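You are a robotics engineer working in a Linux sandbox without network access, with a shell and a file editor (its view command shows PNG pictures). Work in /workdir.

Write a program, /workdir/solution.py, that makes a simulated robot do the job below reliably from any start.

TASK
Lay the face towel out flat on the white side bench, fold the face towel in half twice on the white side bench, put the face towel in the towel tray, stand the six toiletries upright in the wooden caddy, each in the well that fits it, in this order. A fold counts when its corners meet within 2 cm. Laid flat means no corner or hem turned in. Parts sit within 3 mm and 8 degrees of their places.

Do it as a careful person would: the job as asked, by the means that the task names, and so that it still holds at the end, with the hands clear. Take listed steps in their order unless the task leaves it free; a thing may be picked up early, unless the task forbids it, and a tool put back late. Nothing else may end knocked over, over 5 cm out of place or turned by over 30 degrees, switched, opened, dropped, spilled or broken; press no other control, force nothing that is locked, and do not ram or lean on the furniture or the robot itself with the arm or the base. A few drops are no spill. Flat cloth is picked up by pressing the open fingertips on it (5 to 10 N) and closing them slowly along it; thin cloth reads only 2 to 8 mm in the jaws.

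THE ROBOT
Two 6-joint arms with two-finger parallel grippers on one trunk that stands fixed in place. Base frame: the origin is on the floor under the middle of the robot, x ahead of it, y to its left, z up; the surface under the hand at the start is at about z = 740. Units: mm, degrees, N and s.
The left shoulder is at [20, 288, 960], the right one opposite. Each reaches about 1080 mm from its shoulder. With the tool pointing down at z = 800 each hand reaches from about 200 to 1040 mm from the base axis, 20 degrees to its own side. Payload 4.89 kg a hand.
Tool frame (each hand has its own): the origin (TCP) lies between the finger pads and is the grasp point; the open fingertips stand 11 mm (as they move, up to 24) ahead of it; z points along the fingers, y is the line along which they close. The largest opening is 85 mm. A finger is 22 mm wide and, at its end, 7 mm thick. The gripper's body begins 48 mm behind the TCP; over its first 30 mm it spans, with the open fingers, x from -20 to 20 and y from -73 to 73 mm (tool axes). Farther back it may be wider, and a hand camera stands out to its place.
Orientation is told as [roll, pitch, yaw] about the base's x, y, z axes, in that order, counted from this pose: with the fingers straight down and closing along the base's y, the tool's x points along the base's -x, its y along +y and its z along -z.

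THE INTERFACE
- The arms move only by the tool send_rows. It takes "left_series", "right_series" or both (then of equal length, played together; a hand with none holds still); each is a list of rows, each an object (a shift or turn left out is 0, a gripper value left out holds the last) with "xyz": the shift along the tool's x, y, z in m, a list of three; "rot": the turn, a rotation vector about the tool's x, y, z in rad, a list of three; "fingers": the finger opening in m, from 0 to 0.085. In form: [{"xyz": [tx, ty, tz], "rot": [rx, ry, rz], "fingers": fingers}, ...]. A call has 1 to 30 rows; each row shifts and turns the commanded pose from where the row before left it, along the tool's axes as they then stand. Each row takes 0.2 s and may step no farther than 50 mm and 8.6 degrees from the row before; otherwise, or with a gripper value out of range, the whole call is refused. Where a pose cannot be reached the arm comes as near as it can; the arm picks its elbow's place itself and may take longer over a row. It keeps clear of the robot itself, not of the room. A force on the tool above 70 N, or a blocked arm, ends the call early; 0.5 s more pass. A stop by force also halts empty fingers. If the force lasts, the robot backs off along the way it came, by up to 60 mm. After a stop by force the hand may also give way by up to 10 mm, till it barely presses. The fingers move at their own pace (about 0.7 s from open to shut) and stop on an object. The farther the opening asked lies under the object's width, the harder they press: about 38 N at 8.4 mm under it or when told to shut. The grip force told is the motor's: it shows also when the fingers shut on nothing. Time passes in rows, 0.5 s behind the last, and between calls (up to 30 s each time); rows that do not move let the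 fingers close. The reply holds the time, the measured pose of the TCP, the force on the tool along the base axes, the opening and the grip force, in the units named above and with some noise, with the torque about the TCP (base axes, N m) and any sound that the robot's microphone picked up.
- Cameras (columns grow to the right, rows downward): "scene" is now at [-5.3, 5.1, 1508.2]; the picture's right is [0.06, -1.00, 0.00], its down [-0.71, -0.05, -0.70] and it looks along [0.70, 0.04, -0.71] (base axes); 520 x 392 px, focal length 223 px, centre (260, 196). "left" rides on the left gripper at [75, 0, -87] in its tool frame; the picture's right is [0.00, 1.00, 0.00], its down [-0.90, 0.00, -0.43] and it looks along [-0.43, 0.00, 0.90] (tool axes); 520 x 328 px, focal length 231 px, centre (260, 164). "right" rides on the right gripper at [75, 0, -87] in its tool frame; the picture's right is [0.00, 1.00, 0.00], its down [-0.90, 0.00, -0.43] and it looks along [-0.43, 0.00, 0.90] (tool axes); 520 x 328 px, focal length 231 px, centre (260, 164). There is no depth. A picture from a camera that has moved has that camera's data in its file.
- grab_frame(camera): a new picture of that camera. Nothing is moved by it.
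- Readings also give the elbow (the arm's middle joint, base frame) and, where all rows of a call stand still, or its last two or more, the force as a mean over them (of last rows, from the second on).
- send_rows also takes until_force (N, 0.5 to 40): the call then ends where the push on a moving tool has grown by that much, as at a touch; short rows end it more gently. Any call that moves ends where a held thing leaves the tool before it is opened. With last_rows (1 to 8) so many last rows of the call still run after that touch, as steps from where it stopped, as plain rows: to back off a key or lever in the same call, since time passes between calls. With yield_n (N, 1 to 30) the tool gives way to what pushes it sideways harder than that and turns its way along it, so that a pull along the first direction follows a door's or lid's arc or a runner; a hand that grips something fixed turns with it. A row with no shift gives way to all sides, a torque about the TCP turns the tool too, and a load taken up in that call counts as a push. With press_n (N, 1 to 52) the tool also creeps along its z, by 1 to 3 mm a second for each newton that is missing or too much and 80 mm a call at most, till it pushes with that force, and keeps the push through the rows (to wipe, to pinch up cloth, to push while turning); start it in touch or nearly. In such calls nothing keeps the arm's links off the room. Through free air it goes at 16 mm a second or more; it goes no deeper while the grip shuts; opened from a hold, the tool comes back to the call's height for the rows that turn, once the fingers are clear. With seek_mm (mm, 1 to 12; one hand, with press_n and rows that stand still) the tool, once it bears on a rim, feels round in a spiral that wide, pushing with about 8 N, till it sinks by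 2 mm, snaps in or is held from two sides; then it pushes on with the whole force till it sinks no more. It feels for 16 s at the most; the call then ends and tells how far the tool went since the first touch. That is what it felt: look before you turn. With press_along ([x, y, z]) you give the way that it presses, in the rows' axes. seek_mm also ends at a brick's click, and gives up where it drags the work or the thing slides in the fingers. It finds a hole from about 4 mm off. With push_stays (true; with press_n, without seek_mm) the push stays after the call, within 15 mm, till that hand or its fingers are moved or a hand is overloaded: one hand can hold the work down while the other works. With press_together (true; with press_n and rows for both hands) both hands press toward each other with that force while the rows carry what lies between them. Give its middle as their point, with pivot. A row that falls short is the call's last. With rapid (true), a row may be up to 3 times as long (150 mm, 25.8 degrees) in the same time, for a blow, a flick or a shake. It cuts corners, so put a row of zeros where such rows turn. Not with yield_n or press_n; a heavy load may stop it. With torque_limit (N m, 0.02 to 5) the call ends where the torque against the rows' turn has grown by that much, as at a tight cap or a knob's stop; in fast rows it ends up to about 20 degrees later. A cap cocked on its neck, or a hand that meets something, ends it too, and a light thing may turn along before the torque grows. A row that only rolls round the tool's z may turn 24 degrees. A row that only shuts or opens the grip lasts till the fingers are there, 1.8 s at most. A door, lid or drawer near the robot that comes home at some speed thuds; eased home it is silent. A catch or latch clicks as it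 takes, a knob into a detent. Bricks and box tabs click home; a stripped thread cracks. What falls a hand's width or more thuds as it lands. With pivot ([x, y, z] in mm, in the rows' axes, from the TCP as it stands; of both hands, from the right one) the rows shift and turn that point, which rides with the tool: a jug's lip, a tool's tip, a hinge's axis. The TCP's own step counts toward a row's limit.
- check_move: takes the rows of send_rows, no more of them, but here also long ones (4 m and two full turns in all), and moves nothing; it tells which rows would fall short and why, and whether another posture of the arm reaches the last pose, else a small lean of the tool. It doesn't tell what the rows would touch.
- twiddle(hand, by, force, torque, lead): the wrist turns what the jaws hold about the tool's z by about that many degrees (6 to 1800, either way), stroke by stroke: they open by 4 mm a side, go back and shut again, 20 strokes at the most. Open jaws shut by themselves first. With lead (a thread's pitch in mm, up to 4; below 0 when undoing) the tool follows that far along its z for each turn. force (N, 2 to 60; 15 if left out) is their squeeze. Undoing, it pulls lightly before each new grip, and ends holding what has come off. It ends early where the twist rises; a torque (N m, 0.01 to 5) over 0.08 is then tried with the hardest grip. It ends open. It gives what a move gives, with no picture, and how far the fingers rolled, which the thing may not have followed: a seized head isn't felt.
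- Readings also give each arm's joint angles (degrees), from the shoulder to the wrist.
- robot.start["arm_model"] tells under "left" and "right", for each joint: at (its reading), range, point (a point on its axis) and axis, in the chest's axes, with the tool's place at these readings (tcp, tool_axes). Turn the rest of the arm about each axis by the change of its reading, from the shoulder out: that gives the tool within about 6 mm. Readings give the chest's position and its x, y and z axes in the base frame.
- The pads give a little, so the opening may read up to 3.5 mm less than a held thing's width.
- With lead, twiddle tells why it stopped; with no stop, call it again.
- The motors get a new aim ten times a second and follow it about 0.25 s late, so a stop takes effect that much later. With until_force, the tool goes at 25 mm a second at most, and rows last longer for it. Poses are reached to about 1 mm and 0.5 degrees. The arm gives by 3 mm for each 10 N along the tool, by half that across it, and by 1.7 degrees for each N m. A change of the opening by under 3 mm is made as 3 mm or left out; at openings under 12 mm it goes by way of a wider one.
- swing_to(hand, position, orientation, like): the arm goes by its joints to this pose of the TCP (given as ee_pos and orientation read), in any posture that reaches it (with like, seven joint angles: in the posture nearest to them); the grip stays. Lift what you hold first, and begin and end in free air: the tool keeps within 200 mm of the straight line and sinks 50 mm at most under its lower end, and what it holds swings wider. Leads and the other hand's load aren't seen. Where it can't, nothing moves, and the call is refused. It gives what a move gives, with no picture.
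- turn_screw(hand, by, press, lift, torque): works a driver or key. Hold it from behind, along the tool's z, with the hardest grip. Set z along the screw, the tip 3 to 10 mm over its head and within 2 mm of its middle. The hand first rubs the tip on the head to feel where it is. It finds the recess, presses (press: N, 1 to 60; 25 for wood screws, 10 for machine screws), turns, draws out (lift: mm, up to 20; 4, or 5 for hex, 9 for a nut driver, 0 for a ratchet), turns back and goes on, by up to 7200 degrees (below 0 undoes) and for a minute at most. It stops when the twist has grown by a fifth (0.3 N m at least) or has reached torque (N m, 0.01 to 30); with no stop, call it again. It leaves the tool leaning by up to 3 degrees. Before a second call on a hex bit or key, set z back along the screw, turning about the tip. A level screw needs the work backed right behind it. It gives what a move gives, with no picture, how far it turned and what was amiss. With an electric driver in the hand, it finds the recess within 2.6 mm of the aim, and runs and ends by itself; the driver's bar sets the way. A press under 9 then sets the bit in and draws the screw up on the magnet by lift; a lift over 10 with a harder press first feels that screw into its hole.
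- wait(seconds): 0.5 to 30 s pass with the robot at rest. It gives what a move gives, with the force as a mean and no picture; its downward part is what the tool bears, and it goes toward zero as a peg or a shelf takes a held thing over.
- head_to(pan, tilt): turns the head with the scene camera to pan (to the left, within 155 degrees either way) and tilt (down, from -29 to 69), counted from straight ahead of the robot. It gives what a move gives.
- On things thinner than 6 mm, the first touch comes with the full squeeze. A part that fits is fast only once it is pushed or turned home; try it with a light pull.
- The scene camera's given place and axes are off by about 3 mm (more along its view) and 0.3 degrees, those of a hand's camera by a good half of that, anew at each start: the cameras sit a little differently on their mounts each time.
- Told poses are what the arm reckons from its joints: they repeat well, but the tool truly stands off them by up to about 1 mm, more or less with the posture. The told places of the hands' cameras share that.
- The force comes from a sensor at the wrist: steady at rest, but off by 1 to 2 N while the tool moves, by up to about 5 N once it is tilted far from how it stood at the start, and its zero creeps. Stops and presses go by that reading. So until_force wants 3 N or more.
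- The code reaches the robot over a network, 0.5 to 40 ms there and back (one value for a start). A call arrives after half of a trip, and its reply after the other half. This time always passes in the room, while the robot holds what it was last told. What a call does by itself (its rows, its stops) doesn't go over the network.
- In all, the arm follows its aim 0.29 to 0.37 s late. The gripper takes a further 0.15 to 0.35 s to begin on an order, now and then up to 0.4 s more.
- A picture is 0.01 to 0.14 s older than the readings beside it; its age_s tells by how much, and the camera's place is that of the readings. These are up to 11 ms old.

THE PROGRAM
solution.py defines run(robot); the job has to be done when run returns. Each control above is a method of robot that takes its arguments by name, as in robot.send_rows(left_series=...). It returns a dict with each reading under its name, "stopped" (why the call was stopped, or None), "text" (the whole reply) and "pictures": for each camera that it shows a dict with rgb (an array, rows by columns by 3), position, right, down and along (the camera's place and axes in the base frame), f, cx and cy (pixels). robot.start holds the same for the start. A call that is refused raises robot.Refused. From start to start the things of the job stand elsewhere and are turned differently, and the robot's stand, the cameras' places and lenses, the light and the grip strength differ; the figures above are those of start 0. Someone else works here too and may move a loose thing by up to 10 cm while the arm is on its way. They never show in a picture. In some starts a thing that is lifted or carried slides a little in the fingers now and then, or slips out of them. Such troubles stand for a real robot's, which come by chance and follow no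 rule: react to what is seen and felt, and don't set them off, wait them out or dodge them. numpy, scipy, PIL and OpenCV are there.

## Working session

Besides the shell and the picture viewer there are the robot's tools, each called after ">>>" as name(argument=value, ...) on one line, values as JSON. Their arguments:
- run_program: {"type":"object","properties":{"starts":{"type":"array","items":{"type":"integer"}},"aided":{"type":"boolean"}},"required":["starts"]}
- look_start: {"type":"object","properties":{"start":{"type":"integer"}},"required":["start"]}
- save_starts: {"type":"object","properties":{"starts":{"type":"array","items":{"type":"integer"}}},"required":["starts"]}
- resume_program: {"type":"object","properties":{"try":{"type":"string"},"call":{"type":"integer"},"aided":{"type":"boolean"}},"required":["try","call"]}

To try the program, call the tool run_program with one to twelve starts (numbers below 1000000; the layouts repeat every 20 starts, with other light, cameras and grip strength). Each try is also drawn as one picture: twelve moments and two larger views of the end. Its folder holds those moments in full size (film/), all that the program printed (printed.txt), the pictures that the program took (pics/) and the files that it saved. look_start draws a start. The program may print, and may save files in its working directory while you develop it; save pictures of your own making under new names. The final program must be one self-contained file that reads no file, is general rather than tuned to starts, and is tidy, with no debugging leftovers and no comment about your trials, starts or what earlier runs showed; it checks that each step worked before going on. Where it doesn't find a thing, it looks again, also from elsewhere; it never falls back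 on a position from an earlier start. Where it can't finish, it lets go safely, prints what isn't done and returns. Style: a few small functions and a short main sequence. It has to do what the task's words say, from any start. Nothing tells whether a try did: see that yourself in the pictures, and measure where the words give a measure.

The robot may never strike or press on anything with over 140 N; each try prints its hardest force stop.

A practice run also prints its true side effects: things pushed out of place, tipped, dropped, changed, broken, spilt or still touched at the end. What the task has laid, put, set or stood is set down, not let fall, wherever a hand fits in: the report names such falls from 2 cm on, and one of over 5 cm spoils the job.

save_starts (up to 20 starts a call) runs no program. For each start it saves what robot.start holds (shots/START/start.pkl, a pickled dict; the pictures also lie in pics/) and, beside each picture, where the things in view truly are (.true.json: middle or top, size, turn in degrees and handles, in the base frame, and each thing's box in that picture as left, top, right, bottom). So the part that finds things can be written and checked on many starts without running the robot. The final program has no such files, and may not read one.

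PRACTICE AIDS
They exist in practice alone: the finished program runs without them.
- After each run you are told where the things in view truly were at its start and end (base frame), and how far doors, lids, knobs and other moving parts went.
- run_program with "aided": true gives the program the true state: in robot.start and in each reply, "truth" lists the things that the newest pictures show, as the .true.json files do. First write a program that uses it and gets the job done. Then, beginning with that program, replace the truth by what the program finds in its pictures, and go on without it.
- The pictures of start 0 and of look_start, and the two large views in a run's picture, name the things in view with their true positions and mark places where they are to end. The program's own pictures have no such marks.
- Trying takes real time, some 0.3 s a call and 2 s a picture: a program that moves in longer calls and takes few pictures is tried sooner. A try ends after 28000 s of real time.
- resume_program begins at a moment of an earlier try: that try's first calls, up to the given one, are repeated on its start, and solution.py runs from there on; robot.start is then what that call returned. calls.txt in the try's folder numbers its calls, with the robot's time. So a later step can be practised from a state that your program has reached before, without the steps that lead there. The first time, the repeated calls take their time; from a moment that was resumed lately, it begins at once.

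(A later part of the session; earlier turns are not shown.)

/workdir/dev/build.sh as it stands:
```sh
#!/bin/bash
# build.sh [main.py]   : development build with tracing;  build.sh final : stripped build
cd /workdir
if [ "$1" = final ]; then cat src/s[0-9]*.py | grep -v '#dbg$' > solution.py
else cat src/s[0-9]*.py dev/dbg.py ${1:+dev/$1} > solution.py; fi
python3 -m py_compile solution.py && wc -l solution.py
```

```bash
cd /workdir; cat src/s4_towel.py
```

```text
# ---------------------------------------------------------------- seeing the towel

TOWEL = 315.0
SPACING = 2.0
# The outline's width and depth at each stage, and how far it may stray from straight sides.
SHAPES = {'flat': (TOWEL, TOWEL, 10), 'strip': (TOWEL + 6, TOWEL / 2, 10), 'stack': (TOWEL / 2 + 4, TOWEL / 2 + 4, 13)}

# The outline from above and from the side, the four straight sides that fit it, and how far it strays from them.
Sight = namedtuple('Sight', 'loop aslant corners stray')


def outline(view, z=TOP + 5):
    """The towel's outline, anticlockwise in even steps, and whether all of it is in sight."""
    share = cv2.resize(view.towel(), None, fx=3, fy=3)
    patch = cv2.morphologyEx((share > 0.5).astype(np.uint8), cv2.MORPH_CLOSE, np.ones((9, 9)))
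    contours = cv2.findContours(patch, cv2.RETR_EXTERNAL, cv2.CHAIN_APPROX_NONE)[0]
    contour = max(contours, key=cv2.contourArea, default=None)
    if contour is None or cv2.contourArea(contour) < 5000:
        return None, False
    pixels = (gaussian_filter1d(contour[:, 0].astype(float), 2, axis=0, mode='wrap') - 1) / 3
    loop = view.ground(pixels, z)
    run = np.r_[0, np.cumsum(np.linalg.norm(np.diff(loop, axis=0), axis=1))]
    cut_off = sample(cv2.dilate(view.hidden, np.ones((5, 5))), (pixels + 0.02 * (pixels - view.middle))[None], 1) > 0
    return np.stack([np.interp(np.arange(0, run[-1], SPACING), run, c) for c in loop.T], 1), not cut_off.any()


def overlook(hand, spot, height):
    """A pose in reach from which the spot lies in the middle of the hand camera's free view."""
    for pitch in range(10, -31, -4):
        pose = upright(spot, height, 0, pitch)
        eye, ray = np.array([[75, 0, -87], [-0.22, 0, 1]]) @ tool_axes(pose).T
        pose[:2] -= (eye + ray * (TOP - height - eye[2]) / ray[2])[:2]
        if reach_left(hand, pose) > 5:
            break
    return pose


def see_towel(rig, near):
    """The towel's outline as the left hand sees it from above and the right hand from the side."""
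    for height in (1090, 1090, 1130, 1170):
        left = overlook('left', near, height)
        rig.move({'left': [left], 'right': [overlook('right', [near[0], left[1] - 320], height)]}, width=85)
        rig.rest()
        above = rig.look('left')
        loop, whole = outline(above)
        trace('towel', whole, truth(rig))  #dbg
        centred = whole and gap(loop.mean(0), near) < 55
        near = rig.bench[:2] if loop is None else loop.mean(0)
        if centred:
            break
    if loop is None:
        raise Stuck('the towel is not on the bench')
    beside = rig.look('right')
    update(rig, [above, beside], MODELS, forget=False)
    aslant = outline(beside)[0]
    return Sight(loop, loop if aslant is None else aslant, *four_corners(loop))


def bends(loop, arm):
    """How far the outline turns outward at each of its points, between chords of this length."""
    count = int(arm / SPACING)
    return wrap(heading((np.roll(loop, -count, 0) - loop).T) - heading((loop - np.roll(loop, count, 0)).T))


def tips(loop):
    """The indices of the outline's corners and tips."""
    bend = bends(loop, 10) + bends(loop, 24)
    return np.nonzero((bend == maximum_filter1d(bend, 21, mode='wrap')) & (bend > 85))[0]


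def stretch_of(loop, first, last):
    return np.roll(loop, -first, 0)[:(last - first) % len(loop) + 1]


def sag(edge):
    """How far a stretch of outline strays from its chord."""
    along = unit(edge[-1] - edge[0])
    return abs((edge - edge[0]) @ [-along[1], along[0]]).max()


def four_corners(loop):
    """The corners of the four straight sides that fit the outline, and how far the outline strays from them."""
    box = cv2.boxPoints(cv2.minAreaRect(loop.astype(np.float32)))
    marks = sorted(int(np.argmin(np.linalg.norm(loop - corner, axis=1))) for corner in box)
    lines = []
    for first, last in zip(marks, np.roll(marks, -1)):
        side = stretch_of(loop, first, last)
        if len(side) < 20:
            return box, np.inf
        lines.append(cv2.fitLine(side[6:-6].astype(np.float32), cv2.DIST_HUBER, 0, 0.01, 0.01)[:, 0])
    corners = np.array([a[2:] + a[:2] * np.linalg.solve(np.c_[a[:2], -b[:2]] + 1e-9, b[2:] - a[2:])[0]
                        for a, b in zip(np.roll(lines, 1, 0), lines)], np.float32)
    return corners.astype(float), max(abs(cv2.pointPolygonTest(corners, tuple(point), True)) for point in loop)


def sides(corners):
    return np.linalg.norm(np.roll(corners, -1, 0) - corners, axis=1)


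def side_facing(corners, way):
    """The corners in anticlockwise order, beginning with the two ends of the side that faces this way."""
    middles = (corners + np.roll(corners, -1, 0)) / 2
    return np.roll(corners, -int(np.argmax(middles @ way)), 0)


def shape_of(rig, sight):
    """Whether the towel lies neatly, as 'flat', 'strip', 'stack' or 'stowed' in the tray; else None."""
    lengths, tray = sides(side_facing(sight.corners, [1, 0])).reshape(2, 2), rig.things['tray']
    inside = abs((sight.loop - tray[:2]) @ turn(tray)[:2, :2]).max(1) < MODELS['tray'].size[0] / 2 - 4
    trace('shape', lengths.ravel(), sight.stray, inside.mean())  #dbg
    for shape, (*size, stray) in SHAPES.items():
        if sight.stray < stray and abs(lengths - size).max() < 12 and abs(lengths.mean(0) - size).max() < 6.5:
            return 'stowed' if shape == 'stack' and inside.all() else None if inside.any() else shape
    return None


# ---------------------------------------------------------------- handling cloth

# point: on the cloth's edge; along: the way the edge runs toward the other hand; inward: into the cloth.
Edge = namedtuple('Edge', 'point along inward')
# depth: how far inside the edge the inner finger presses; tilt: the most that the tool leans to bring the outer
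# finger down to the bench; least: what the jaws read with all these layers in them.
Pinch = namedtuple('Pinch', 'layers opening depth force tilt least')
HEM = Pinch(1, 44, 32, 6, 3, 1.5)
DOUBLE = Pinch(2, 48, 38, 6, 20, 5)
STACK = Pinch(4, 44, 30, 10, 27, 6)
TOP_LAYER = Pinch(1, 38, 52, 6, 0, 1.5)


def firmer(pinch, misses):
    """The pinch with more cloth under it and more force, after it has missed."""
    more = min(misses, 2)
    return pinch._replace(opening=pinch.opening + 6 * more, depth=pinch.depth + 6 * more, force=pinch.force + 1.5 * more)


def crossing(corners, share, skew=0.0):
    """The edge at this share of the first side, and the distance from it to the opposite side."""
    point = corners[0] + share * (corners[1] - corners[0])
    across = corners[3] + (share + skew) * (corners[2] - corners[3]) - point
    inward = unit(across)
    return Edge(point, np.array([inward[1], -inward[0]]), inward), np.linalg.norm(across)


def pinch_pose(hand, edge, yaw, pinch, z=TOP + 3, width=None):
    """The pose with the inner fingertip on the cloth at z, tilted so that the outer one comes down to the bench."""
    width = width or pinch.opening
    tilt = min(np.arcsin(2.5 * pinch.layers / (width + 7)), np.radians(pinch.tilt))
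    middle = edge.point + edge.inward * (pinch.depth - width / 2 * np.cos(tilt))
    homeward = edge.along * np.sign(edge.along @ (SHOULDER[hand][:2] - middle))
    return tips_at(hand, middle, z - width / 2 * np.sin(tilt), yaw, -np.degrees(tilt) * edge.inward, width,
                   10 * homeward + 2.5 * edge.inward)


def cloth_yaws(rig, hand, edge, pinch, later=lambda yaw: []):
    """Both yaws of the tool that can pinch an edge, each with its room there and at later poses, as (room, yaw)."""
    points = hand_points(pinch.opening)
    return [(min(15, *(ease(rig, hand, pose, points) for pose in [pinch_pose(hand, edge, yaw, pinch), *later(yaw)]))
             - abs(yaw + 45) / 100, yaw) for yaw in wrap(heading(edge.along) + np.array([0, 180]))]


def cloth_yaw(rig, hand, edge, pinch):
    return max(cloth_yaws(rig, hand, edge, pinch))[1]


def holds(rig, hand, pinch):
    return pinch.least < rig.width(hand) < 30


def edge_shift(view, edge, layers):
    """How far inside its expected place the towel's edge is seen, or None."""
    across = np.arange(-30, 25, 0.5)
    spots = edge.point + across[:, None] * edge.inward + np.arange(-8, 9, 2)[:, None, None] * edge.along
    pixels = view.pixels(np.dstack([spots, np.full(spots.shape[:2], TOP + 5.5 * layers)]))
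    begins = np.argmax(sample(view.towel(), pixels) > 0.5, axis=1)
    clear = sample(view.hidden, pixels, 1)[np.arange(len(begins)), begins - 5] == 0
    found = across[begins[(begins > 5) & clear]]
    trace('edge', len(found), len(found) and np.median(found))  #dbg
    return np.median(found) if len(found) > 3 else None


def pinch_edge(rig, hand, edge, yaw, pinch, thickness):
    """Looks where the edge is, presses the fingertips on the cloth and closes them slowly along it."""
    if not travel(rig, hand, pinch_pose(hand, edge, yaw, pinch, TOP + 70), pinch.opening):
        return False
    rig.rest()
    shift = edge_shift(rig.look(hand), edge, pinch.layers)
    if shift is None:
        return False
    edge = edge._replace(point=edge.point + shift * edge.inward)
    widths = np.linspace(pinch.opening, 4 * pinch.layers, 9)
    poses = [pinch_pose(hand, edge, yaw, pinch, TOP + thickness, width) for width in widths]
    if not rig.move({hand: [shifted(poses[0], up=15), poses[0]]}, step=20):
        return False
    closing = [{**rows_between(a, b, 1)[0], 'fingers': width / 1000} for a, b, width in zip(poses, poses[1:], widths[1:])]
    rig.send({hand: [{}] * (3 + thickness // 2) + closing
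              + [{'fingers': 0, 'xyz': [0.001, 0, 0]}, {'xyz': [-0.001, 0, 0]}, {}]}, press_n=pinch.force)
    trace('pinched', hand, rig.width(hand), rig.pose(hand), rig.force(hand), rig.now['stopped'])  #dbg
    return holds(rig, hand, pinch)


def pinch_both(rig, edges, yaws, pinch, thickness):
    """Pinches the nearer edge, leans that hand out of the way, and pinches the other."""
    first, second = sorted(HANDS, key=lambda hand: edges[hand].point[0])
    rig.move({hand: [tips_at(hand, edges[hand].point + [0, 230 * SIDE[hand]], 910, yaws[hand])] for hand in HANDS})
    if not pinch_edge(rig, first, edges[first], yaws[first], pinch, thickness):
        return False
    if gap(edges[first].point, edges[second].point) < 260:
        away = unit(unit(edges[first].point - edges[second].point) + [0, 0.5 * SIDE[first]])
        rig.move({first: [leaned(shifted(rig.pose(first), 10 * away, 5), 25 * away)]})
    return pinch_edge(rig, second, edges[second], yaws[second], pinch, thickness)


def opening_rows(rig, hand, opening, way):
    """Rows that open the jaws slowly while the tool goes this way with one finger, so that the other stays put."""
    widths = np.linspace(min(rig.width(hand), opening), opening, 6)
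    step = way @ tool_axes(rig.pose(hand)) * (widths[1] - widths[0]) / 2000
    return [{'fingers': width / 1000, 'xyz': step.tolist()} for width in widths[1:]]


def let_go(rig, hands, onward, opening=50):
    """Pins the cloth with the trailing finger and opens the leading one, so that the edge unrolls forward."""
    rig.send({hand: [{}] * 3 + opening_rows(rig, hand, opening, np.r_[onward, 0]) + [{}] * 2 for hand in hands},
             press_n=3)
    rig.move({hand: [shifted(rig.pose(hand), up=up) for up in (25, 120)] for hand in hands}, step=25)


# ---------------------------------------------------------------- the tray

def see_tray(rig):
    for _ in range(2):
        rig.move({'left': [overlook('left', rig.things['tray'], 990)]}, width=85)
        rig.rest()
        pose = find(rig, [rig.look('left')], 'tray')
        if pose is not None:
            rig.things['tray'] = pose
            return pose
        survey(rig, ['tray'], forget=False)
    raise Stuck('the tray is not to be found')


def slide_tray(rig, goal):
    """Slides the tray along the bench by its near rim until it is seen at the goal."""
    def rim(pose, yaw):
        return tips_at('left', pose[:2] - 110.5 * toward(yaw), TOP + 12, yaw - 90)

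    for _ in range(4):
        tray = see_tray(rig)
        yaw, twist = wrap(tray[5], 90), wrap(goal[5] - tray[5], 90)
        trace('tray', tray, goal)  #dbg
        if gap(tray, goal) < 8 and abs(twist) < 3:
            return
        start = rim(tray, yaw)
        if travel(rig, 'left', shifted(start, up=25), 22) and rig.move({'left': [start]}, step=5, until_force=6):
            rig.grip(['left'], 0)
            if rig.width('left') > 1 and rig.move({'left': [rim(goal, yaw + twist)]}, step=15, until_force=15):
                rig.things['tray'] = goal
            rig.grip(['left'], 16)
        rig.move({'left': [shifted(rig.pose('left'), up=80)]})
    raise Stuck('the tray does not slide')


def tray_spot(rig, end):
    """A place for the tray at the bench's left end: at the back (1), out of the way, or at the front (-1)."""
    return upright(placed([end * (BENCH[0] / 2 - 125), BENCH[1] / 2 - 102, 0], rig.bench), yaw=rig.bench[5])


# ---------------------------------------------------------------- laying it flat

def free_place(rig):
    """The middle of the clearest place at the bench's front for the flat towel and the hands around it."""
    middles = np.linspace(-250, 300, 276)
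    rooms = 30 - abs(middles) / 100
    for name, pose in rig.things.items():
        rim = placed(oblong(*MODELS[name].size[:2], 0, 1), pose)
        rim = (np.linspace(rim, np.roll(rim, 1, 0), 30).reshape(-1, 3) - rig.bench[:3]) @ turn(rig.bench)
        aside = abs(rim[:, 1] - middles[:, None]) - TOWEL / 2 - (55 if name in TOILETRIES else 25)
        rooms = np.minimum(rooms, np.maximum(aside, rim[:, 0] + BENCH[0] / 2 - TOWEL - 60).min(1))
    for hand in HANDS:
        far = [placed([TOWEL - BENCH[0] / 2, middle + TOWEL / 2 * SIDE[hand], 0], rig.bench) for middle in middles]
        rooms = np.minimum(rooms, [reach_left(hand, upright(xy, TOP + 30)) + 10 for xy in far])
    trace('place', rooms.max(), middles[rooms.argmax()])  #dbg
    return placed([(TOWEL - BENCH[0]) / 2 + 12, middles[rooms.argmax()], 0], rig.bench)[:2]


def edge_at(loop, index, way):
    """The edge that leaves a tip of the outline forward (1) or backward (-1)."""
    along = unit(loop[(index + 20 * way) % len(loop)] - loop[(index + 2 * way) % len(loop)])
    return Edge(loop[(index + 7 * way) % len(loop)], along, way * np.array([-along[1], along[0]]))


def tip_pairs(loop, aslant):
    """Pairs of tips to lift the towel by, with their promise: low, sharp ones with a hem between rank first."""
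    fine, coarse = bends(loop, 8), bends(loop, 24)
    worth = {}
    for k in tips(loop):
        parallax = np.linalg.norm(aslant - loop[k], axis=1).min()
        worth[k] = min(fine[k] / 55, 1) * min(coarse[k] / 85, 1) / (1 + (parallax / 20) ** 2)
    for first, last in itertools.permutations(worth, 2):
        between, length = stretch_of(loop, first, last), gap(loop[first], loop[last])
        if len(between) <= len(loop) / 2 and length > 140:
            hem = np.exp(-(sag(between) / 25) ** 2 - ((length - TOWEL) / 40) ** 2)
            promise = (worth[first] + worth[last]) * (2 * hem + (1 if length < TOWEL + 20 else 0.5))
            promise -= between[:, 0].mean() / 1000
            yield promise, (edge_at(loop, first, 1), edge_at(loop, last, -1))


def straightening(edges, hand):
    """The turn of a hand that brings its edge in line with the other hand, and both across the bench."""
    chord = heading(edges['right'].point - edges['left'].point)
    return wrap(-90 - chord) + wrap(chord + 90 - 90 * SIDE[hand] - heading(edges[hand].along))


def between_hands(edges, yaws):
    """The room between the two grippers, cameras and all, while the towel hangs from them."""
    widths = [(hand_points(10) @ tool_axes(upright((0, 0), yaw=yaws[hand] + straightening(edges, hand)))[1]
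               * -SIDE[hand]).max() for hand in HANDS]
    return gap(edges['left'].point, edges['right'].point) - 12 - sum(widths)


def plan_lift(rig, pair, place):
    """Shares two edges between the hands and chooses their yaws, as (room, edges, yaws)."""
    options = []
    ends = {hand: place + [TOWEL / 2 - 28, (TOWEL / 2 - 15) * SIDE[hand]] for hand in HANDS}
    for edges in (dict(zip(HANDS, pair)), dict(zip(HANDS, pair[::-1]))):
        across = unit(edges['left'].point - edges['right'].point)[1]
        for choice in itertools.product(*(cloth_yaws(rig, hand, edges[hand], HEM, lambda yaw: [
                tips_at(hand, ends[hand], TOP + 10, yaw + straightening(edges, hand))]) for hand in HANDS)):
            rooms, yaws = [room for room, _ in choice], {hand: yaw for hand, (_, yaw) in zip(HANDS, choice)}
            room = min(*rooms, between_hands(edges, yaws))
            if across > -0.6:
                options.append((room + 5 * across + sum(rooms) / 100, room, edges, yaws))
    trace('pair', *max(options, key=lambda option: option[0])[1::2])  #dbg
    return max(options, key=lambda option: option[0])[1:]


def hang_out(rig, edges, yaws, place):
    """Lifts the towel, turns it to hang across the bench and pulls its top edge straight."""
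    start = {hand: rig.pose(hand) for hand in HANDS}
    chord = start['left'][:2] - start['right'][:2]
    middle, half = start['right'][:2] + chord / 2, np.linalg.norm(chord) / 2
    ways = {hand: [shifted(start[hand], up=60)] for hand in HANDS}
    for hand, share in itertools.product(HANDS, (0.25, 0.5, 0.75, 1)):
        spoke = toward(heading(chord) + share * wrap(90 - heading(chord)))
        xy = middle + share * (place - [60, 0] - middle) + SIDE[hand] * (half - 4) * spoke
        ways[hand].append(np.r_[xy, np.interp(share, (0, 0.5, 1), (830, 1040, 1095)), (1 - share) * start[hand][3:5],
                                yaws[hand] + share * straightening(edges, hand)])
    if rig.move(ways) and all(holds(rig, hand, HEM) for hand in HANDS):
        rig.rest()
        rig.move({hand: [shifted(ways[hand][-1], [0, (TOWEL / 2 - half + 4) * SIDE[hand]])] for hand in HANDS},
                 step=5, until_force=4)
        trace('stretched', gap(rig.pose('left'), rig.pose('right')), rig.force('left'), rig.force('right'), rig.width('left'), rig.width('right'))  #dbg


def draw_over_edge(rig, place):
    """Lowers the hanging towel in front of the bench and draws it up over the edge; if it slips, just lays it down."""
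    front, end = rig.bench[0] - BENCH[0] / 2, place[0] + TOWEL / 2 - 28
    half = gap(rig.pose('left'), rig.pose('right')) / 2 - 2
    path = [(front - 55, 1060), (front - 55, 790), (front + 145, 772), (end - 15, 770), (end, TOP + 10)]
    ways = {hand: [tips_at(hand, (x, place[1] + half * SIDE[hand]), z, rig.pose(hand)[5]) for x, z in path]
            for hand in HANDS}
    if not (all(holds(rig, hand, HEM) for hand in HANDS) and rig.move(ways)):
        rig.move({hand: way[-2:] for hand, way in ways.items()})


def spread(rig, sight, misses):
    """Hangs the towel out by two of its tips and lays it down again; tells whether it got hold of them."""
    if gap(rig.things['tray'], tray_spot(rig, 1)) > 15:
        slide_tray(rig, tray_spot(rig, 1))
    place = free_place(rig)
    plans = [(promise, *plan_lift(rig, pair, place)) for promise, pair in tip_pairs(sight.loop, sight.aslant)]
    plans = sorted((plan for plan in plans if plan[1] > -3), key=lambda plan: -plan[0] - min(plan[1] - 5, 0) / 5)
    if not plans:
        return False
    edges, yaws = plans[misses // 2 % len(plans)][2:]
    taken = pinch_both(rig, edges, yaws, firmer(HEM, misses % 2 * 2), 21)
    if taken:
        hang_out(rig, edges, yaws, place)
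        draw_over_edge(rig, place)
    let_go(rig, HANDS, [1, 0])
    return taken


def shake_out(rig, sight, misses):
    """Lifts the towel by a corner of its top layer, so that its folds fall open, and lays it along the front."""
    edge = edge_at(sight.loop, int(np.argmax(sight.loop @ toward(145 + 90 * (misses // 3)))), 1)
    pinch = firmer(TOP_LAYER, misses % 3)
    yaw = cloth_yaw(rig, 'left', edge, pinch)
    park(rig, 'right')
    taken = pinch_edge(rig, 'left', edge, yaw, pinch, 28)
    if taken:
        front = placed([100 - BENCH[0] / 2, 0, 0], rig.bench)[:2]
        way = [(edge.point, 900), (front, 1170), (front + [0, 40], 960), (front + [0, 230], TOP + 15)]
        rig.move({'left': [tips_at('left', xy, z, yaw) for xy, z in way]}, step=35)
    let_go(rig, ['left'], -edge.inward)
    return taken


def lay_flat(rig, sight, folded):
    """Spreads the towel until it is seen flat; it is shaken out first if it is folded, or if spreading does not help."""
    rounds = misses = 0
    for _ in range(24):
        taken = (shake_out if folded else spread)(rig, sight, misses)
        sight = see_towel(rig, sight.loop.mean(0))
        trace('stage', shape_of(rig, sight), 0)  #dbg
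        if shape_of(rig, sight) == 'flat':
            return sight
        rounds, misses = (rounds + 1, 0) if taken else (rounds, misses + 1)
        if taken if folded else rounds > 4 or misses > 3:
            folded, rounds, misses = not folded, 0, 0
    raise Stuck('the towel does not come to lie flat')
```

```bash
cd /workdir; cat src/s5_fold.py src/s6_toiletries.py src/s9_main.py
```

```text
# ---------------------------------------------------------------- folding

# How far past the opposite edge a fold of one or two layers is laid, since it draws back when let go.
OVERSHOOT = {1: 10, 2: 8}


def slip_out(rig, onward, pinch):
    """Opens leaning jaws, lifts the upper finger off the cloth and draws the lower one out from under it."""
    rig.grip(onward, 14 + 5 * pinch.layers)
    rig.send({hand: opening_rows(rig, hand, 50, unit([*-way, 1])) for hand, way in onward.items()})
    rig.move({hand: [shifted(rig.pose(hand), (pinch.depth + 15) * way)] for hand, way in onward.items()}, step=8)
    rig.move({hand: [leaned(shifted(rig.pose(hand), 15 * way, 110), -25 * way)] for hand, way in onward.items()})


def fold_over(rig, crossings, yaws, pinch):
    """Carries pinched edges over in an arc, lays them by sight on the edges opposite and slips out."""
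    def at(hand, run, height, lean):
        edge = crossings[hand][0]
        return tips_at(hand, edge.point + run * edge.inward, TOP + height, yaws[hand], lean * edge.inward)

    ends = {hand: length - pinch.depth + OVERSHOOT[pinch.layers] for hand, (_, length) in crossings.items()}
    arc = [(0.17, 45, 0), (0.33, 103, 10), (0.54, 123, 25), (0.75, 88, 38), (0.9, 45, 45)]
    rig.move({hand: [at(hand, share * ends[hand], *rest) for share, *rest in arc] for hand in ends}, step=30)
    rig.rest()
    for hand, (edge, length) in crossings.items():
        opposite = Edge(edge.point + length * edge.inward, edge.along, -edge.inward)
        ends[hand] -= edge_shift(rig.look(hand), opposite, pinch.layers) or 0
    low = 11 + 9 * pinch.layers
    rig.move({hand: [at(hand, ends[hand], low, 45)] for hand in ends}, step=10)
    rig.look('scene'); trace('before', truth(rig), {h: at(h, ends[h], low, 45)[:3] + 24 * tool_axes(rig.pose(h))[:, 2] for h in ends}, [rig.width(h) for h in ends])  #dbg
    slip_out(rig, {hand: edge.inward for hand, (edge, _) in crossings.items()}, pinch)


def fold_toward_front(rig, corners, misses):
    """Lays the far hem on the near one, a little to the left, as that layer is the inner one in the next fold."""
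    corners, pinch = side_facing(corners, [1, 0]), firmer(HEM, misses)
    crossings = {'left': crossing(corners, 0.95, 0.014), 'right': crossing(corners, 0.05, 0.014)}
    edges = {hand: edge for hand, (edge, _) in crossings.items()}
    yaws = {hand: cloth_yaw(rig, hand, edges[hand], pinch) for hand in HANDS}
    taken = pinch_both(rig, edges, yaws, pinch, 9)
    if taken:
        fold_over(rig, crossings, yaws, pinch)
    else:
        let_go(rig, HANDS, -edges['left'].inward)
    return taken


def fold_toward_left(rig, corners, misses):
    """Lays the strip's right end on its left end."""
    (edge, length), pinch = crossing(side_facing(corners, [0, -1]), 0.48), firmer(DOUBLE, misses)
    yaw = cloth_yaw(rig, 'left', edge, pinch)
    park(rig, 'right')
    taken = pinch_edge(rig, 'left', edge, yaw, pinch, 15)
    if taken:
        fold_over(rig, {'left': (edge, length)}, {'left': yaw}, pinch)
    else:
        let_go(rig, ['left'], -edge.inward)
    return taken


def turn_round(rig, corners, misses):
    """Slides the folded towel round under the open fingertips, till its last crease faces the tray's front place."""
    yaw = heading(crossing(side_facing(corners, [0, -1]), 0.5)[0].inward) - 180
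    start = tips_at('left', corners.mean(0), TOP + 24, wrap(yaw), width=85)
    park(rig, 'right')
    if not (travel(rig, 'left', shifted(start, up=36), 85) and rig.move({'left': [start]}, step=15)):
        return False
    rig.send({'left': [{}] * 7}, press_n=6 + 2 * misses)
    goal, z = tray_spot(rig, -1)[:2] - [0, 234], rig.pose('left')[2]
    turned = rig.move({'left': [upright(goal, z, -90), upright(goal, z, 90)]}, step=15, press_n=6 + 2 * misses)
    rig.move({'left': [shifted(rig.pose('left'), up=80)]})
    return turned


def draw_into_tray(rig, corners, misses):
    """Sets the tray beside the folded towel and draws the towel in by the crease that holds all its layers."""
    (edge, length), pinch = crossing(side_facing(corners, [0, 1]), 0.5), firmer(STACK, misses)
    onward = -edge.inward
    park(rig, 'right')
    slide_tray(rig, tray_spot(rig, -1))
    yaw = cloth_yaw(rig, 'left', edge, pinch)
    taken = pinch_edge(rig, 'left', edge, yaw, pinch, 26)
    if taken:
        start = edge.point - (pinch.depth - 5) * onward
        end = rig.things['tray'][:2] + (length / 2 - pinch.depth + 12) * onward
        way = [(start + 10 * onward, 28), (start + 50 * onward, 55), (end - 70 * onward, 50), (end - 15 * onward, 38), (end, 20)]
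        rig.move({'left': [tips_at('left', xy, TOP + z, yaw) for xy, z in way]}, step=15)
    let_go(rig, ['left'], onward, pinch.opening - 10)
    return taken


def fold_and_stow(rig, sight):
    """Goes through the steps from the flat towel on, as long as it is seen to have the shape that it should."""
    shape = 'flat'
    for step, result in ((fold_toward_front, 'strip'), (fold_toward_left, 'stack'), (turn_round, 'stack'),
                         (draw_into_tray, 'stowed')):
        for misses in range(3):
            taken = step(rig, sight.corners, misses)
            sight = see_towel(rig, sight.loop.mean(0))
            before, shape = shape, shape_of(rig, sight)
            trace('stage', shape, step.__name__, taken)  #dbg
            if taken or shape != before:
                break
        if not taken or shape != result:
            break
    return sight, taken and shape


def put_towel_away(rig):
    """Lays the towel flat, folds it and puts it in the tray; begins anew whenever a step has come out badly."""
    home = rig.things['tray']
    slide_tray(rig, tray_spot(rig, 1))
    sight = see_towel(rig, rig.bench[:2])
    for attempt in range(8):
        sight = lay_flat(rig, sight, attempt > 0 and shape_of(rig, sight) != 'flat')
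        sight, shape = fold_and_stow(rig, sight)
        if shape == 'stowed':
            slide_tray(rig, home)
            sight = see_towel(rig, home[:2])
            trace('stage', shape_of(rig, sight), 'home')  #dbg
            if shape_of(rig, sight) == 'stowed':
                return
    raise Stuck('the towel is not folded in the tray')


# ---------------------------------------------------------------- the toiletries

WELL_FLOOR = 9.0
WELL_DEPTH = 13.0

# A thing in the jaws: its yaw from the tool's, its base in the camera's frame, how well that
# explained the picture, its body in tool axes, and whether it was lying when it was taken.
Held = namedtuple('Held', 'name width twist base score load lay')


def seat(rig, name):
    """The pose of a toiletry standing in its well."""
    caddy = rig.things['caddy']
    return upright(placed([*TOILETRIES[name].well, 0], caddy), TOP + WELL_FLOOR, caddy[5])


def grasp_pose(name, rest, width, pitch, yaw):
    """The tool's pose that holds a standing thing just above the depth of a well, or a lying one by its middle."""
    under = 9 * np.cos(np.radians(pitch)) + 11 * abs(np.sin(np.radians(pitch)))
    if lies(rest):
        point = placed([0, 0, max(0.47 * TOILETRIES[name].size[2], 21)], rest)
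    else:
        point = placed([0, 0, under + (28 if name == 'toner bottle' else 19)], rest)
    floor = rest[2] + extent(name, *rest[3:5])[0][2]
    pose = upright(point, max(point[2], floor + 3 + under), yaw, pitch)
    pose[:3] -= tool_axes(pose)[:, 2] * (tip_lead(width) - 9)
    return pose


def best_grasp(rig, name, rest, width, pitch, yaws, spare):
    """The yaw with the most room to hold a thing here with the jaws this much wider, as (room, pose)."""
    points = hand_points(width + spare)
    poses = [grasp_pose(name, rest, width, pitch, yaw) for yaw in yaws]
    rooms = [min(ease(rig, 'right', p, points, [name]), reach_left('right', shifted(p, up=80)) + 5, 9)
             - abs(p[5]) / 100 for p in poses]
    return max(rooms), poses[int(np.argmax(rooms))]


def standing_yaws(name, rest, width):
    """The yaws of the tool that shut it across this width of a standing thing."""
    model = TOILETRIES[name]
    if not model.symmetry:
        return np.arange(-150, 151, 15)
    return wrap(rest[5] + 90 * (width > model.size[1] + 9) + np.arange(0, 360, model.symmetry))


def plan(rig, name):
    """How to take a toiletry, as (room, width, pose): so that it can go into its well, or else be stood up."""
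    rest, sizes, options = rig.things[name], TOILETRIES[name].size, []
    if lies(rest):
        width, axis = sizes[0] if rest[3] else sizes[1], heading(turn(rest)[:, 2])
        for pitch, flips in ((55, [0]), (-35, [180]), (0, [0, 180])):
            room, pick = best_grasp(rig, name, rest, width, pitch, wrap(axis + np.array(flips)), 14)
            options.append((room - 3 * (pitch == 0), width, pick))
    else:
        well = seat(rig, name)
        for width, pitch in itertools.product(set(sizes[:2]), (0, -8, 8, -16, 16, -24, 24, -32, 32)):
            room, pick = best_grasp(rig, name, rest, width, pitch, standing_yaws(name, rest, width), 14)
            room = min(room, best_grasp(rig, name, well, width, pitch, standing_yaws(name, well, width), 8)[0])
            options.append((room - abs(pitch) / 8 - (width > sizes[1]), width, pick))
    return max(options, key=lambda option: option[0])


def best_order(rig, loose):
    """The order of the loose toiletries that leaves the hand the most room at its tightest step."""
    @functools.lru_cache(None)
    def search(left):
        scene = copy.copy(rig)
        scene.things = {**rig.things, **{name: seat(rig, name) for name in loose if name not in left}}
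        best = (-np.inf, ()) if left else (4, ())
        for name in left:
            room = plan(scene, name)[0] if best[0] < 4 else -np.inf
            if room > best[0]:
                later, order = search(tuple(other for other in left if other != name))
                best = max(best, (min(room, later), (name, *order)))
        return best
    loose = sorted(loose, key=lambda name: not lies(rig.things[name]))
    trace('order', search(tuple(loose)), search.cache_info().currsize)  #dbg
    return search(tuple(loose))[1]


def move_caddy(rig, pose, seated):
    rig.things['caddy'] = pose
    rig.things.update({name: seat(rig, name) for name in seated})


def toiletry_bodies(rig, leave_out=None):
    return [body(name, pose) for name, pose in rig.things.items() if name in TOILETRIES and name != leave_out]


def colour_share(view, parts, pose):
    """The share of a thing's pixels that have its colours; gold is left out, as it looks like the wood."""
    hits = []
    for colour, shape in near_first(view, parts, pose):
        points = placed(shape, pose)
        if colour != 'gold':
            hits += list(view.mask(colour)[view.paint(np.zeros_like(view.hidden), points) > view.hidden])
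        view = view.without([points])
    return sum(hits) / max(len(hits), 60)


def in_well(rig, view, name):
    """Whether a toiletry is seen at its well, and fits the picture better on the well's floor than on its rim."""
    well, shares, scores = seat(rig, name), [], []
    view = view.without([b for b in toiletry_bodies(rig, name) if gap(b.mean(0), view.eye) < gap(well, view.eye)])
    for rise in (0, WELL_DEPTH):
        parts = [(colour, np.maximum(shape + [0, 0, rise], [-99, -99, WELL_DEPTH]))
                 for colour, shape in TOILETRIES[name].parts]
        pose, agreed = fit([view], parts, well, (0, 1), (3, 2, 2))
        shares.append(colour_share(view, parts, pose))
        scores.append(agreed * shares[-1])
    trace('inwell', name, shares, scores, item_truth(rig, name))  #dbg
    return shares[0] > 0.42 and scores[0] > scores[1]


def look_round(rig, seated, held=None):
    """Notes the toiletries that are seen in their wells, and renews the loose ones and the caddy."""
    rig.rest()
    tool = rig.pose('right')
    view = rig.look('right').without([held.load @ tool_axes(tool).T + tool[:3]] if held else [])
    seated += [name for name in TOILETRIES if name in rig.things and name not in seated
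               and gap(rig.things[name], seat(rig, name)) < 15 and in_well(rig, view, name)]
    update(rig, [view], [name for name in TOILETRIES if name not in [*seated, held and held.name]])
    update(rig, [view.without(toiletry_bodies(rig))], ['caddy'], forget=not held)
    if 'caddy' in rig.things:
        move_caddy(rig, rig.things['caddy'], seated)


def holding(rig):
    return rig.width('right') > 8


def release(rig, opening):
    rig.grip(['right'], opening)
    rig.move({'right': [shifted(rig.pose('right'), up=75)]}, step=25)


def take_hold(rig, name, width):
    """Shuts the jaws on a thing and sees just how it sits in them; None if they missed it."""
    rig.grip(['right'], 0)
    trace('gripped', name, rig.width('right'))  #dbg
    if abs(rig.width('right') - width + 0.5) > 3:
        return None
    rig.rest()
    view, tool, rest = rig.look('right'), rig.pose('right'), rig.things.pop(name)
    twist = 90 * round((rest[5] - tool[5]) / 90)
    pose, agreed = fit([view], TOILETRIES[name].parts, np.r_[rest[:5], tool[5] + twist], (0, 1))
    score = agreed * match(view, TOILETRIES[name].parts, pose, 1)[1]
    trace('held', name, (pose[:3] - tool[:3]) @ tool_axes(tool), agreed, score, pose[:2] - rest[:2])  #dbg
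    return Held(name, rig.width('right'), twist, view.axes @ (pose[:3] - view.eye), score,
                (body(name, pose) - tool[:3]) @ tool_axes(tool), lies(rest))


def pick_up(rig, name, seated):
    """Looks at a toiletry from close above and grips it, if it is still where it was and there is room."""
    room, width, pick = plan(rig, name)
    before = rig.things[name]
    trace('plan', name, room, width, pick)  #dbg
    arrived = travel(rig, 'right', shifted(pick, up=75), width + 14)
    look_round(rig, seated)
    moved = abs(rig.things.get(name, np.inf) - before).max() > 8
    if moved or name in seated or 'caddy' not in rig.things or not arrived:
        return None
    pick = grasp_pose(name, rig.things[name], width, pick[4], pick[5] + rig.things[name][5] - before[5])
    if ease(rig, 'right', pick, hand_points(width + 14), [name]) < min(room - 3, 3):
        return None
    held = rig.move({'right': [shifted(pick, up=75), pick]}, step=5, until_force=6) and take_hold(rig, name, width)
    if not held:
        release(rig, width + 14)
    return held


def carry(rig, held, goal):
    """Takes the held thing over a goal and lowers it there by feel; tells whether it is still in the jaws."""
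    if travel(rig, 'right', shifted(goal, up=SLIDE + 5), load=held.load):
        rig.move({'right': [goal]}, step=5, until_force=5)
    rig.rest()
    return holding(rig)


def see_held(rig, held, view):
    """The pose of the held thing, also if it has slid down in the fingers; None if it cannot be made out."""
    base, parts = view.eye + held.base @ view.axes, TOILETRIES[held.name].parts
    pose, options = upright(base, base[2], rig.pose('right')[5] + held.twist), []
    for slide in range(0, 25, 3):
        seen, agreed = fit([view], parts, shifted(pose, up=-slide), (2,))
        options.append((agreed * match(view, parts, seen, 1)[1] / held.score - 0.15 * (slide > 0), seen))
    score, seen = max(options, key=lambda option: option[0])
    trace('hover', held.name, rig.width('right') - held.width, seen[:3] - base, score, options[0][0])  #dbg
    return seen if score > 0.35 and abs(rig.width('right') - held.width) < 2 else None


def lower_into_well(rig, held, goal, bearing):
    """Lowers the held thing by feel, at the goal and just beside it; tells whether it reached the well's floor."""
    for aside in ([0, 0], *(1.1 * toward(goal[5] + bearing + angle) for angle in (0, 180, 90, 270))):
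        aim = shifted(goal, aside)
        for _ in range(2):
            rig.move({'right': [shifted(aim, up=WELL_DEPTH + 4)]}, step=5, until_force=5)
            if gap(rig.pose('right'), aim) < 0.5:
                break
        rig.move({'right': [shifted(aim, up=-1.5)]}, step=2.5, until_force=4)
        trace('lowered', aside, rig.pose('right')[:3] - aim[:3], rig.force('right'))  #dbg
        if abs(rig.width('right') - held.width) > 2:
            break
        if rig.pose('right')[2] < goal[2] + 5:
            return True
    return False


def put_in_well(rig, held, seated):
    """Carries the held thing to its well, lines it up by sight and lowers it; tells whether it went in."""
    name, pitch = held.name, rig.pose('right')[4]
    for attempt in range(4):
        well = seat(rig, name)
        yaws = standing_yaws(name, well, held.width)
        hover = shifted(best_grasp(rig, name, well, held.width, pitch, yaws, 8)[1], up=WELL_DEPTH + 14)
        if not carry(rig, held, hover):
            return False
        view = rig.look('right')
        base = see_held(rig, held, view)
        if base is None:
            return False
        caddy, agreed = fit([view.without([body(name, base), *toiletry_bodies(rig)])], MODELS['caddy'].parts,
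                            rig.things['caddy'], spans=(10, 7, 4, 3, 2, 2))
        trace('caddy', caddy - rig.things['caddy'], agreed)  #dbg
        if agreed < 0.7:
            rig.move({'right': [within_reach('right', shifted(hover, up=110))]}, step=25)
            look_round(rig, seated, held)
            continue
        move_caddy(rig, caddy, seated)
        well = seat(rig, name)
        twist = wrap(well[5] - base[5], 90) if TOILETRIES[name].symmetry else 0
        goal = rig.pose('right') + np.r_[well[:3] - base[:3], 0, 0, twist]
        if gap(well, base) < 8 and lower_into_well(rig, held, goal, 45 * attempt):
            rig.things[name] = well
            return True
    return False


def free_spot(rig):
    """A place in the middle of the bench with room all round for the right hand."""
    spots = {(x, y): placed([x, y, 0], rig.bench) for x in range(-120, 61, 30) for y in range(-150, 101, 50)}
    return spots[max(spots, key=lambda local: -np.hypot(*local) / 20 + min(
        clearance(rig, spots[local][None]), reach_left('right', upright(spots[local], 800)) + 30, 130))]


def set_aside(rig, held):
    """Sets the held thing down on a free place, to take it afresh; one that lay is stood up if the tool is aslant."""
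    pitch, spot = rig.pose('right')[4], free_spot(rig)
    pitch -= 90 * np.sign(pitch) * (held.lay and abs(pitch) > 20)
    goals = [upright(spot, 0, yaw, pitch) for yaw in (-90, 90)]
    goals = [shifted(goal, up=TOP - (held.load @ tool_axes(goal)[2]).min()) for goal in goals]
    goal = max(goals, key=lambda pose: min(ease(rig, 'right', pose, hand_points(85)), 30)
               - abs(pose[5] - rig.pose('right')[5]) / 100)
    if carry(rig, held, shifted(goal, up=SLIDE)):
        rig.move({'right': [shifted(goal, up=-3)]}, step=3, until_force=4)
    trace('aside', rig.pose('right') - goal, rig.width('right'))  #dbg


def find_missing(rig, seated):
    """Looks over the bench and into the caddy for whatever is not known."""
    survey(rig, ['caddy', *(name for name in TOILETRIES if name not in seated)])
    park(rig, 'left')
    if 'caddy' in rig.things and not all(name in rig.things for name in TOILETRIES):
        rig.things.update({name: seat(rig, name) for name in TOILETRIES if name not in rig.things})
        travel(rig, 'right', overlook('right', rig.things['caddy'], 900), 85)
        look_round(rig, seated)


def fill_caddy(rig):
    """Stands the toiletries in their wells, looking for them again whenever one is not where it was."""
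    seated = []
    for attempt in range(30):
        if attempt == 0 or not all(name in rig.things for name in ['caddy', *TOILETRIES]):
            find_missing(rig, seated)
        loose = [name for name in TOILETRIES if name in rig.things and name not in seated]
        if not loose or 'caddy' not in rig.things:
            break
        if 'right' not in rig.lens_offset:
            calibrate(rig, 'right', 'caddy')
        held = pick_up(rig, best_order(rig, loose)[0], seated)
        if held:
            if (held.lay or not put_in_well(rig, held, seated)) and holding(rig):
                set_aside(rig, held)
            release(rig, held.width + 8)
            look_round(rig, seated)
    if len(seated) < len(TOILETRIES):
        raise Stuck('these are not in their wells: ' + ', '.join(name for name in TOILETRIES if name not in seated))


# ---------------------------------------------------------------- the job

def take_stock(rig):
    """Finds the bench and the things on it."""
    locate_bench(rig)
    survey(rig, list(MODELS))
    if 'tray' not in rig.things:
        raise Stuck('the tray is nowhere to be seen')
    calibrate(rig, 'left', 'tray')


def hands_clear(rig):
    """Sets down by feel whatever a hand still holds, and takes both hands away."""
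    for hand in HANDS:
        if rig.now[hand + '_grip_force'] > 5:
            rig.move({hand: [shifted(rig.pose(hand), up=TOP + 20 - rig.pose(hand)[2])]}, step=5, until_force=4)
            rig.grip([hand], rig.width(hand) + 14)
    for hand in HANDS:
        rig.move({hand: [shifted(rig.pose(hand), up=max(890 - rig.pose(hand)[2], 0))]})
        park(rig, hand)


def run(robot):
    rig = Rig(robot)
    steps = [(take_stock, 'find the things'),
             (put_towel_away, 'lay the towel flat, fold it twice and put it in the tray'),
             (fill_caddy, 'stand the toiletries in the caddy')]
    try:
        while steps:
            steps[0][0](rig)
            steps.pop(0)
    except (Stuck, robot.Refused) as reason:
        print(f'Stopped, as {reason}. Not done:', '; '.join(words for _, words in steps))
    hands_clear(rig)
    rig.look('scene'); trace('END', truth(rig))  #dbg
```

```bash
cd /workdir; cp -r src src_072; dev/build.sh; cat dev/dbg.py; cat dev/t7.py; cat dev/lg.sh
```

```text
1586 solution.py
import pickle, time, os
_T0 = time.time(); _LOG = open('log.txt', 'w'); _N = [0]; _RIG = [None]
def _fmt(a):
    if isinstance(a, dict): return ' '.join(k[0] + _fmt(v) for k, v in a.items())
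    if isinstance(a, (np.ndarray, list, tuple)): return '[' + ','.join(_fmt(x) for x in a) + ']'
    if isinstance(a, (float, np.floating)): return ('%.2f' if abs(a) < 1 else '%.1f' if abs(a) < 100 else '%.0f') % a
    return str(a)
def trace(*a):
    r = _RIG[0]; print('%d/%d' % (r.now['clock'] if r else 0, time.time() - _T0), *[_fmt(x) for x in a], file=_LOG, flush=True)
def keep(rig, cam, pic, offset):
    _RIG[0] = rig
    pickle.dump({'pic': pic, 'offset': offset, 'bench': rig.bench, 'things': rig.things, 'truth': getattr(rig, 'truth', None), 'last': {k: v for k, v in rig.now.items() if k not in ('pictures', 'arm_model')}}, open('look_%03d_%s.pkl' % (_N[0], cam), 'wb'))
    trace('look', _N[0], cam); _N[0] += 1
def truth(rig):
    t = getattr(rig, 'truth', None) or []
    t = t.get('things', t) if isinstance(t, dict) else t
    t = next((x for x in t if x['name'] == 'face towel'), None)
    return t and str((np.array(t['own_corners']).astype(int).tolist(), t['lies_open'], int(t['top_z']))).replace(' ', '')
TRUE = {'toner bottle': 'toner bottle', 'face oil bottle': 'face oil', 'mask brush': 'mask brush', 'mask jar': 'mask jar', 'wrapped face soap': 'face soap', 'balm stick': 'balm stick', 'wooden caddy': 'caddy', 'towel tray': 'tray'}
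def from_truth(rig):
    t = rig.truth; t = t.get('things', t) if isinstance(t, dict) else t
    for x in t:
        c = x.get('centre') or x.get('top')
        if x['name'] in TRUE: rig.things[TRUE[x['name']]] = upright(c, yaw=x['yaw'])
        if x['name'] == 'white side bench': rig.bench = upright(c)
        if x['name'] == 'pink pyjama shorts': rig.bench = upright((round((c[0] + 126) / 50) * 50 - 2.5, c[1] + 606))
def resumed(robot):
    rig = Rig(robot); rig.rest(); _RIG[0] = rig
    for cam in ('scene', 'left', 'right'): rig.look(cam); from_truth(rig)
    return rig
def note(rig, text, cam='right'):
    rig.look(cam); trace('NOTE', _N[0] - 1, text, truth(rig), rig.pose('left'), rig.width('left'))

def item_truth(rig, name):
    t = getattr(rig, 'truth', None) or []
    t = t.get('things', t) if isinstance(t, dict) else t
    return next((str([x['centre'], x['yaw']]).replace('.0', '').replace(' ', '') for x in t if TRUE.get(x['name']) == name and 'centre' in x), None)
from lib import *
def looks(run):
    out=[]; n=None; cur=None; pin=[]; edge=[]
    for l in open(f'/workdir/runs/{run}/log.txt'):
        w=l.split()
        if w[1]=='look': n=int(w[2])
        if w[1]=='towel': cur=dict(n=n,t=eval(w[3]) if w[3]!='None' else None,clock=w[0],shape='')
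        if w[1]=='shape': cur['shape']=' '.join(w[2:4])
        if w[1]=='stage': cur.update(stage=w[2],step=w[3],pin=pin,edge=edge); out.append(cur); pin=[]; edge=[]
        if w[1]=='pinched': pin.append((w[2][0],float(w[3]),eval(w[4])))
        if w[1]=='edge': edge.append(w[3] if w[2]!='0' else 'x')
    return out
def offs(t):
    C=np.array(t[0]); o=np.argsort(C[:,2])
    if t[1]>0.4:
        L=C[np.argsort(-C[:,1])]; return ('L%s R%s'%tuple((p[np.argmax(p[:,2])]-p[np.argmin(p[:,2])])[:2].tolist() for p in (L[:2],L[2:]))).replace(', ',',')
    return '%s spread %.0f'%(str((C[o[1:]]-C[o[0]])[:,:2].tolist()).replace(' ',''),max(gap(a,b) for a in C for b in C))
def tile(run,s,half=180,k=0.6):
    v=look(run,s['n']); loop,_=outline(v); c=loop.mean(0)
    im,to=topdown(v,c,half,k,745); im=np.clip((im/255.)**0.8*1.15*255,0,255).astype(np.uint8)
    if s['t']:
        for i,c in enumerate(s['t'][0]): cv2.circle(im,to(c),1,(0,0,255),-1)
    cv2.putText(im,run[9:]+' %s %s'%(s['t'] and s['t'][1],s['stage']),(2,12),0,.42,(255,0,0)); return im
if __name__=='__main__':
  ims=[]; cols=int(sys.argv[1]); runs=[r.split('/')[-1] for a in sys.argv[2:] for r in sorted(glob.glob('/workdir/runs/'+a))]
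  for run in runs:
    S=looks(run); print(run[9:],' '.join('%s%s%s'%(s['t'] and s['t'][1],'' if s['stage']=='None' else s['stage'][:3],'!'*any(p[1]<1.5 for p in s['pin'])) for s in S)[:300])
    for s in [s for s in S if s['step']!='0'][:16]:
        print('  ',s['step'][-5:],s['stage'],s['shape'],'w',','.join(str(p[1]) for p in s['pin']),s['t'] and offs(s['t']))
    if cols:
        row=[tile(run,s) for s in S[-cols:]]; ims+=row+[np.zeros_like(row[0])]*(cols-len(row))
  if cols: mont(ims,'/workdir/v/m.png',cols*max(1,8//cols),1)
#!/bin/bash
# lg.sh run [from] [to] : compact log between robot times
awk -F'[/ ]' -v a=${2:-0} -v b=${3:-99999} '$1>=a && $1<=b' /workdir/runs/$1/log.txt | grep -v 'None\]$' | sed -E 's/stopped in row ([0-9]+) \(([a-z]+) hand\): (.{22}).* ([lr]\[[-0-9.,]*\] [lr]\[)/STOP\1 \3 \4/; s/,0\.00/,0/g; s/\/[0-9]+ / /' | cut -c1-140
```

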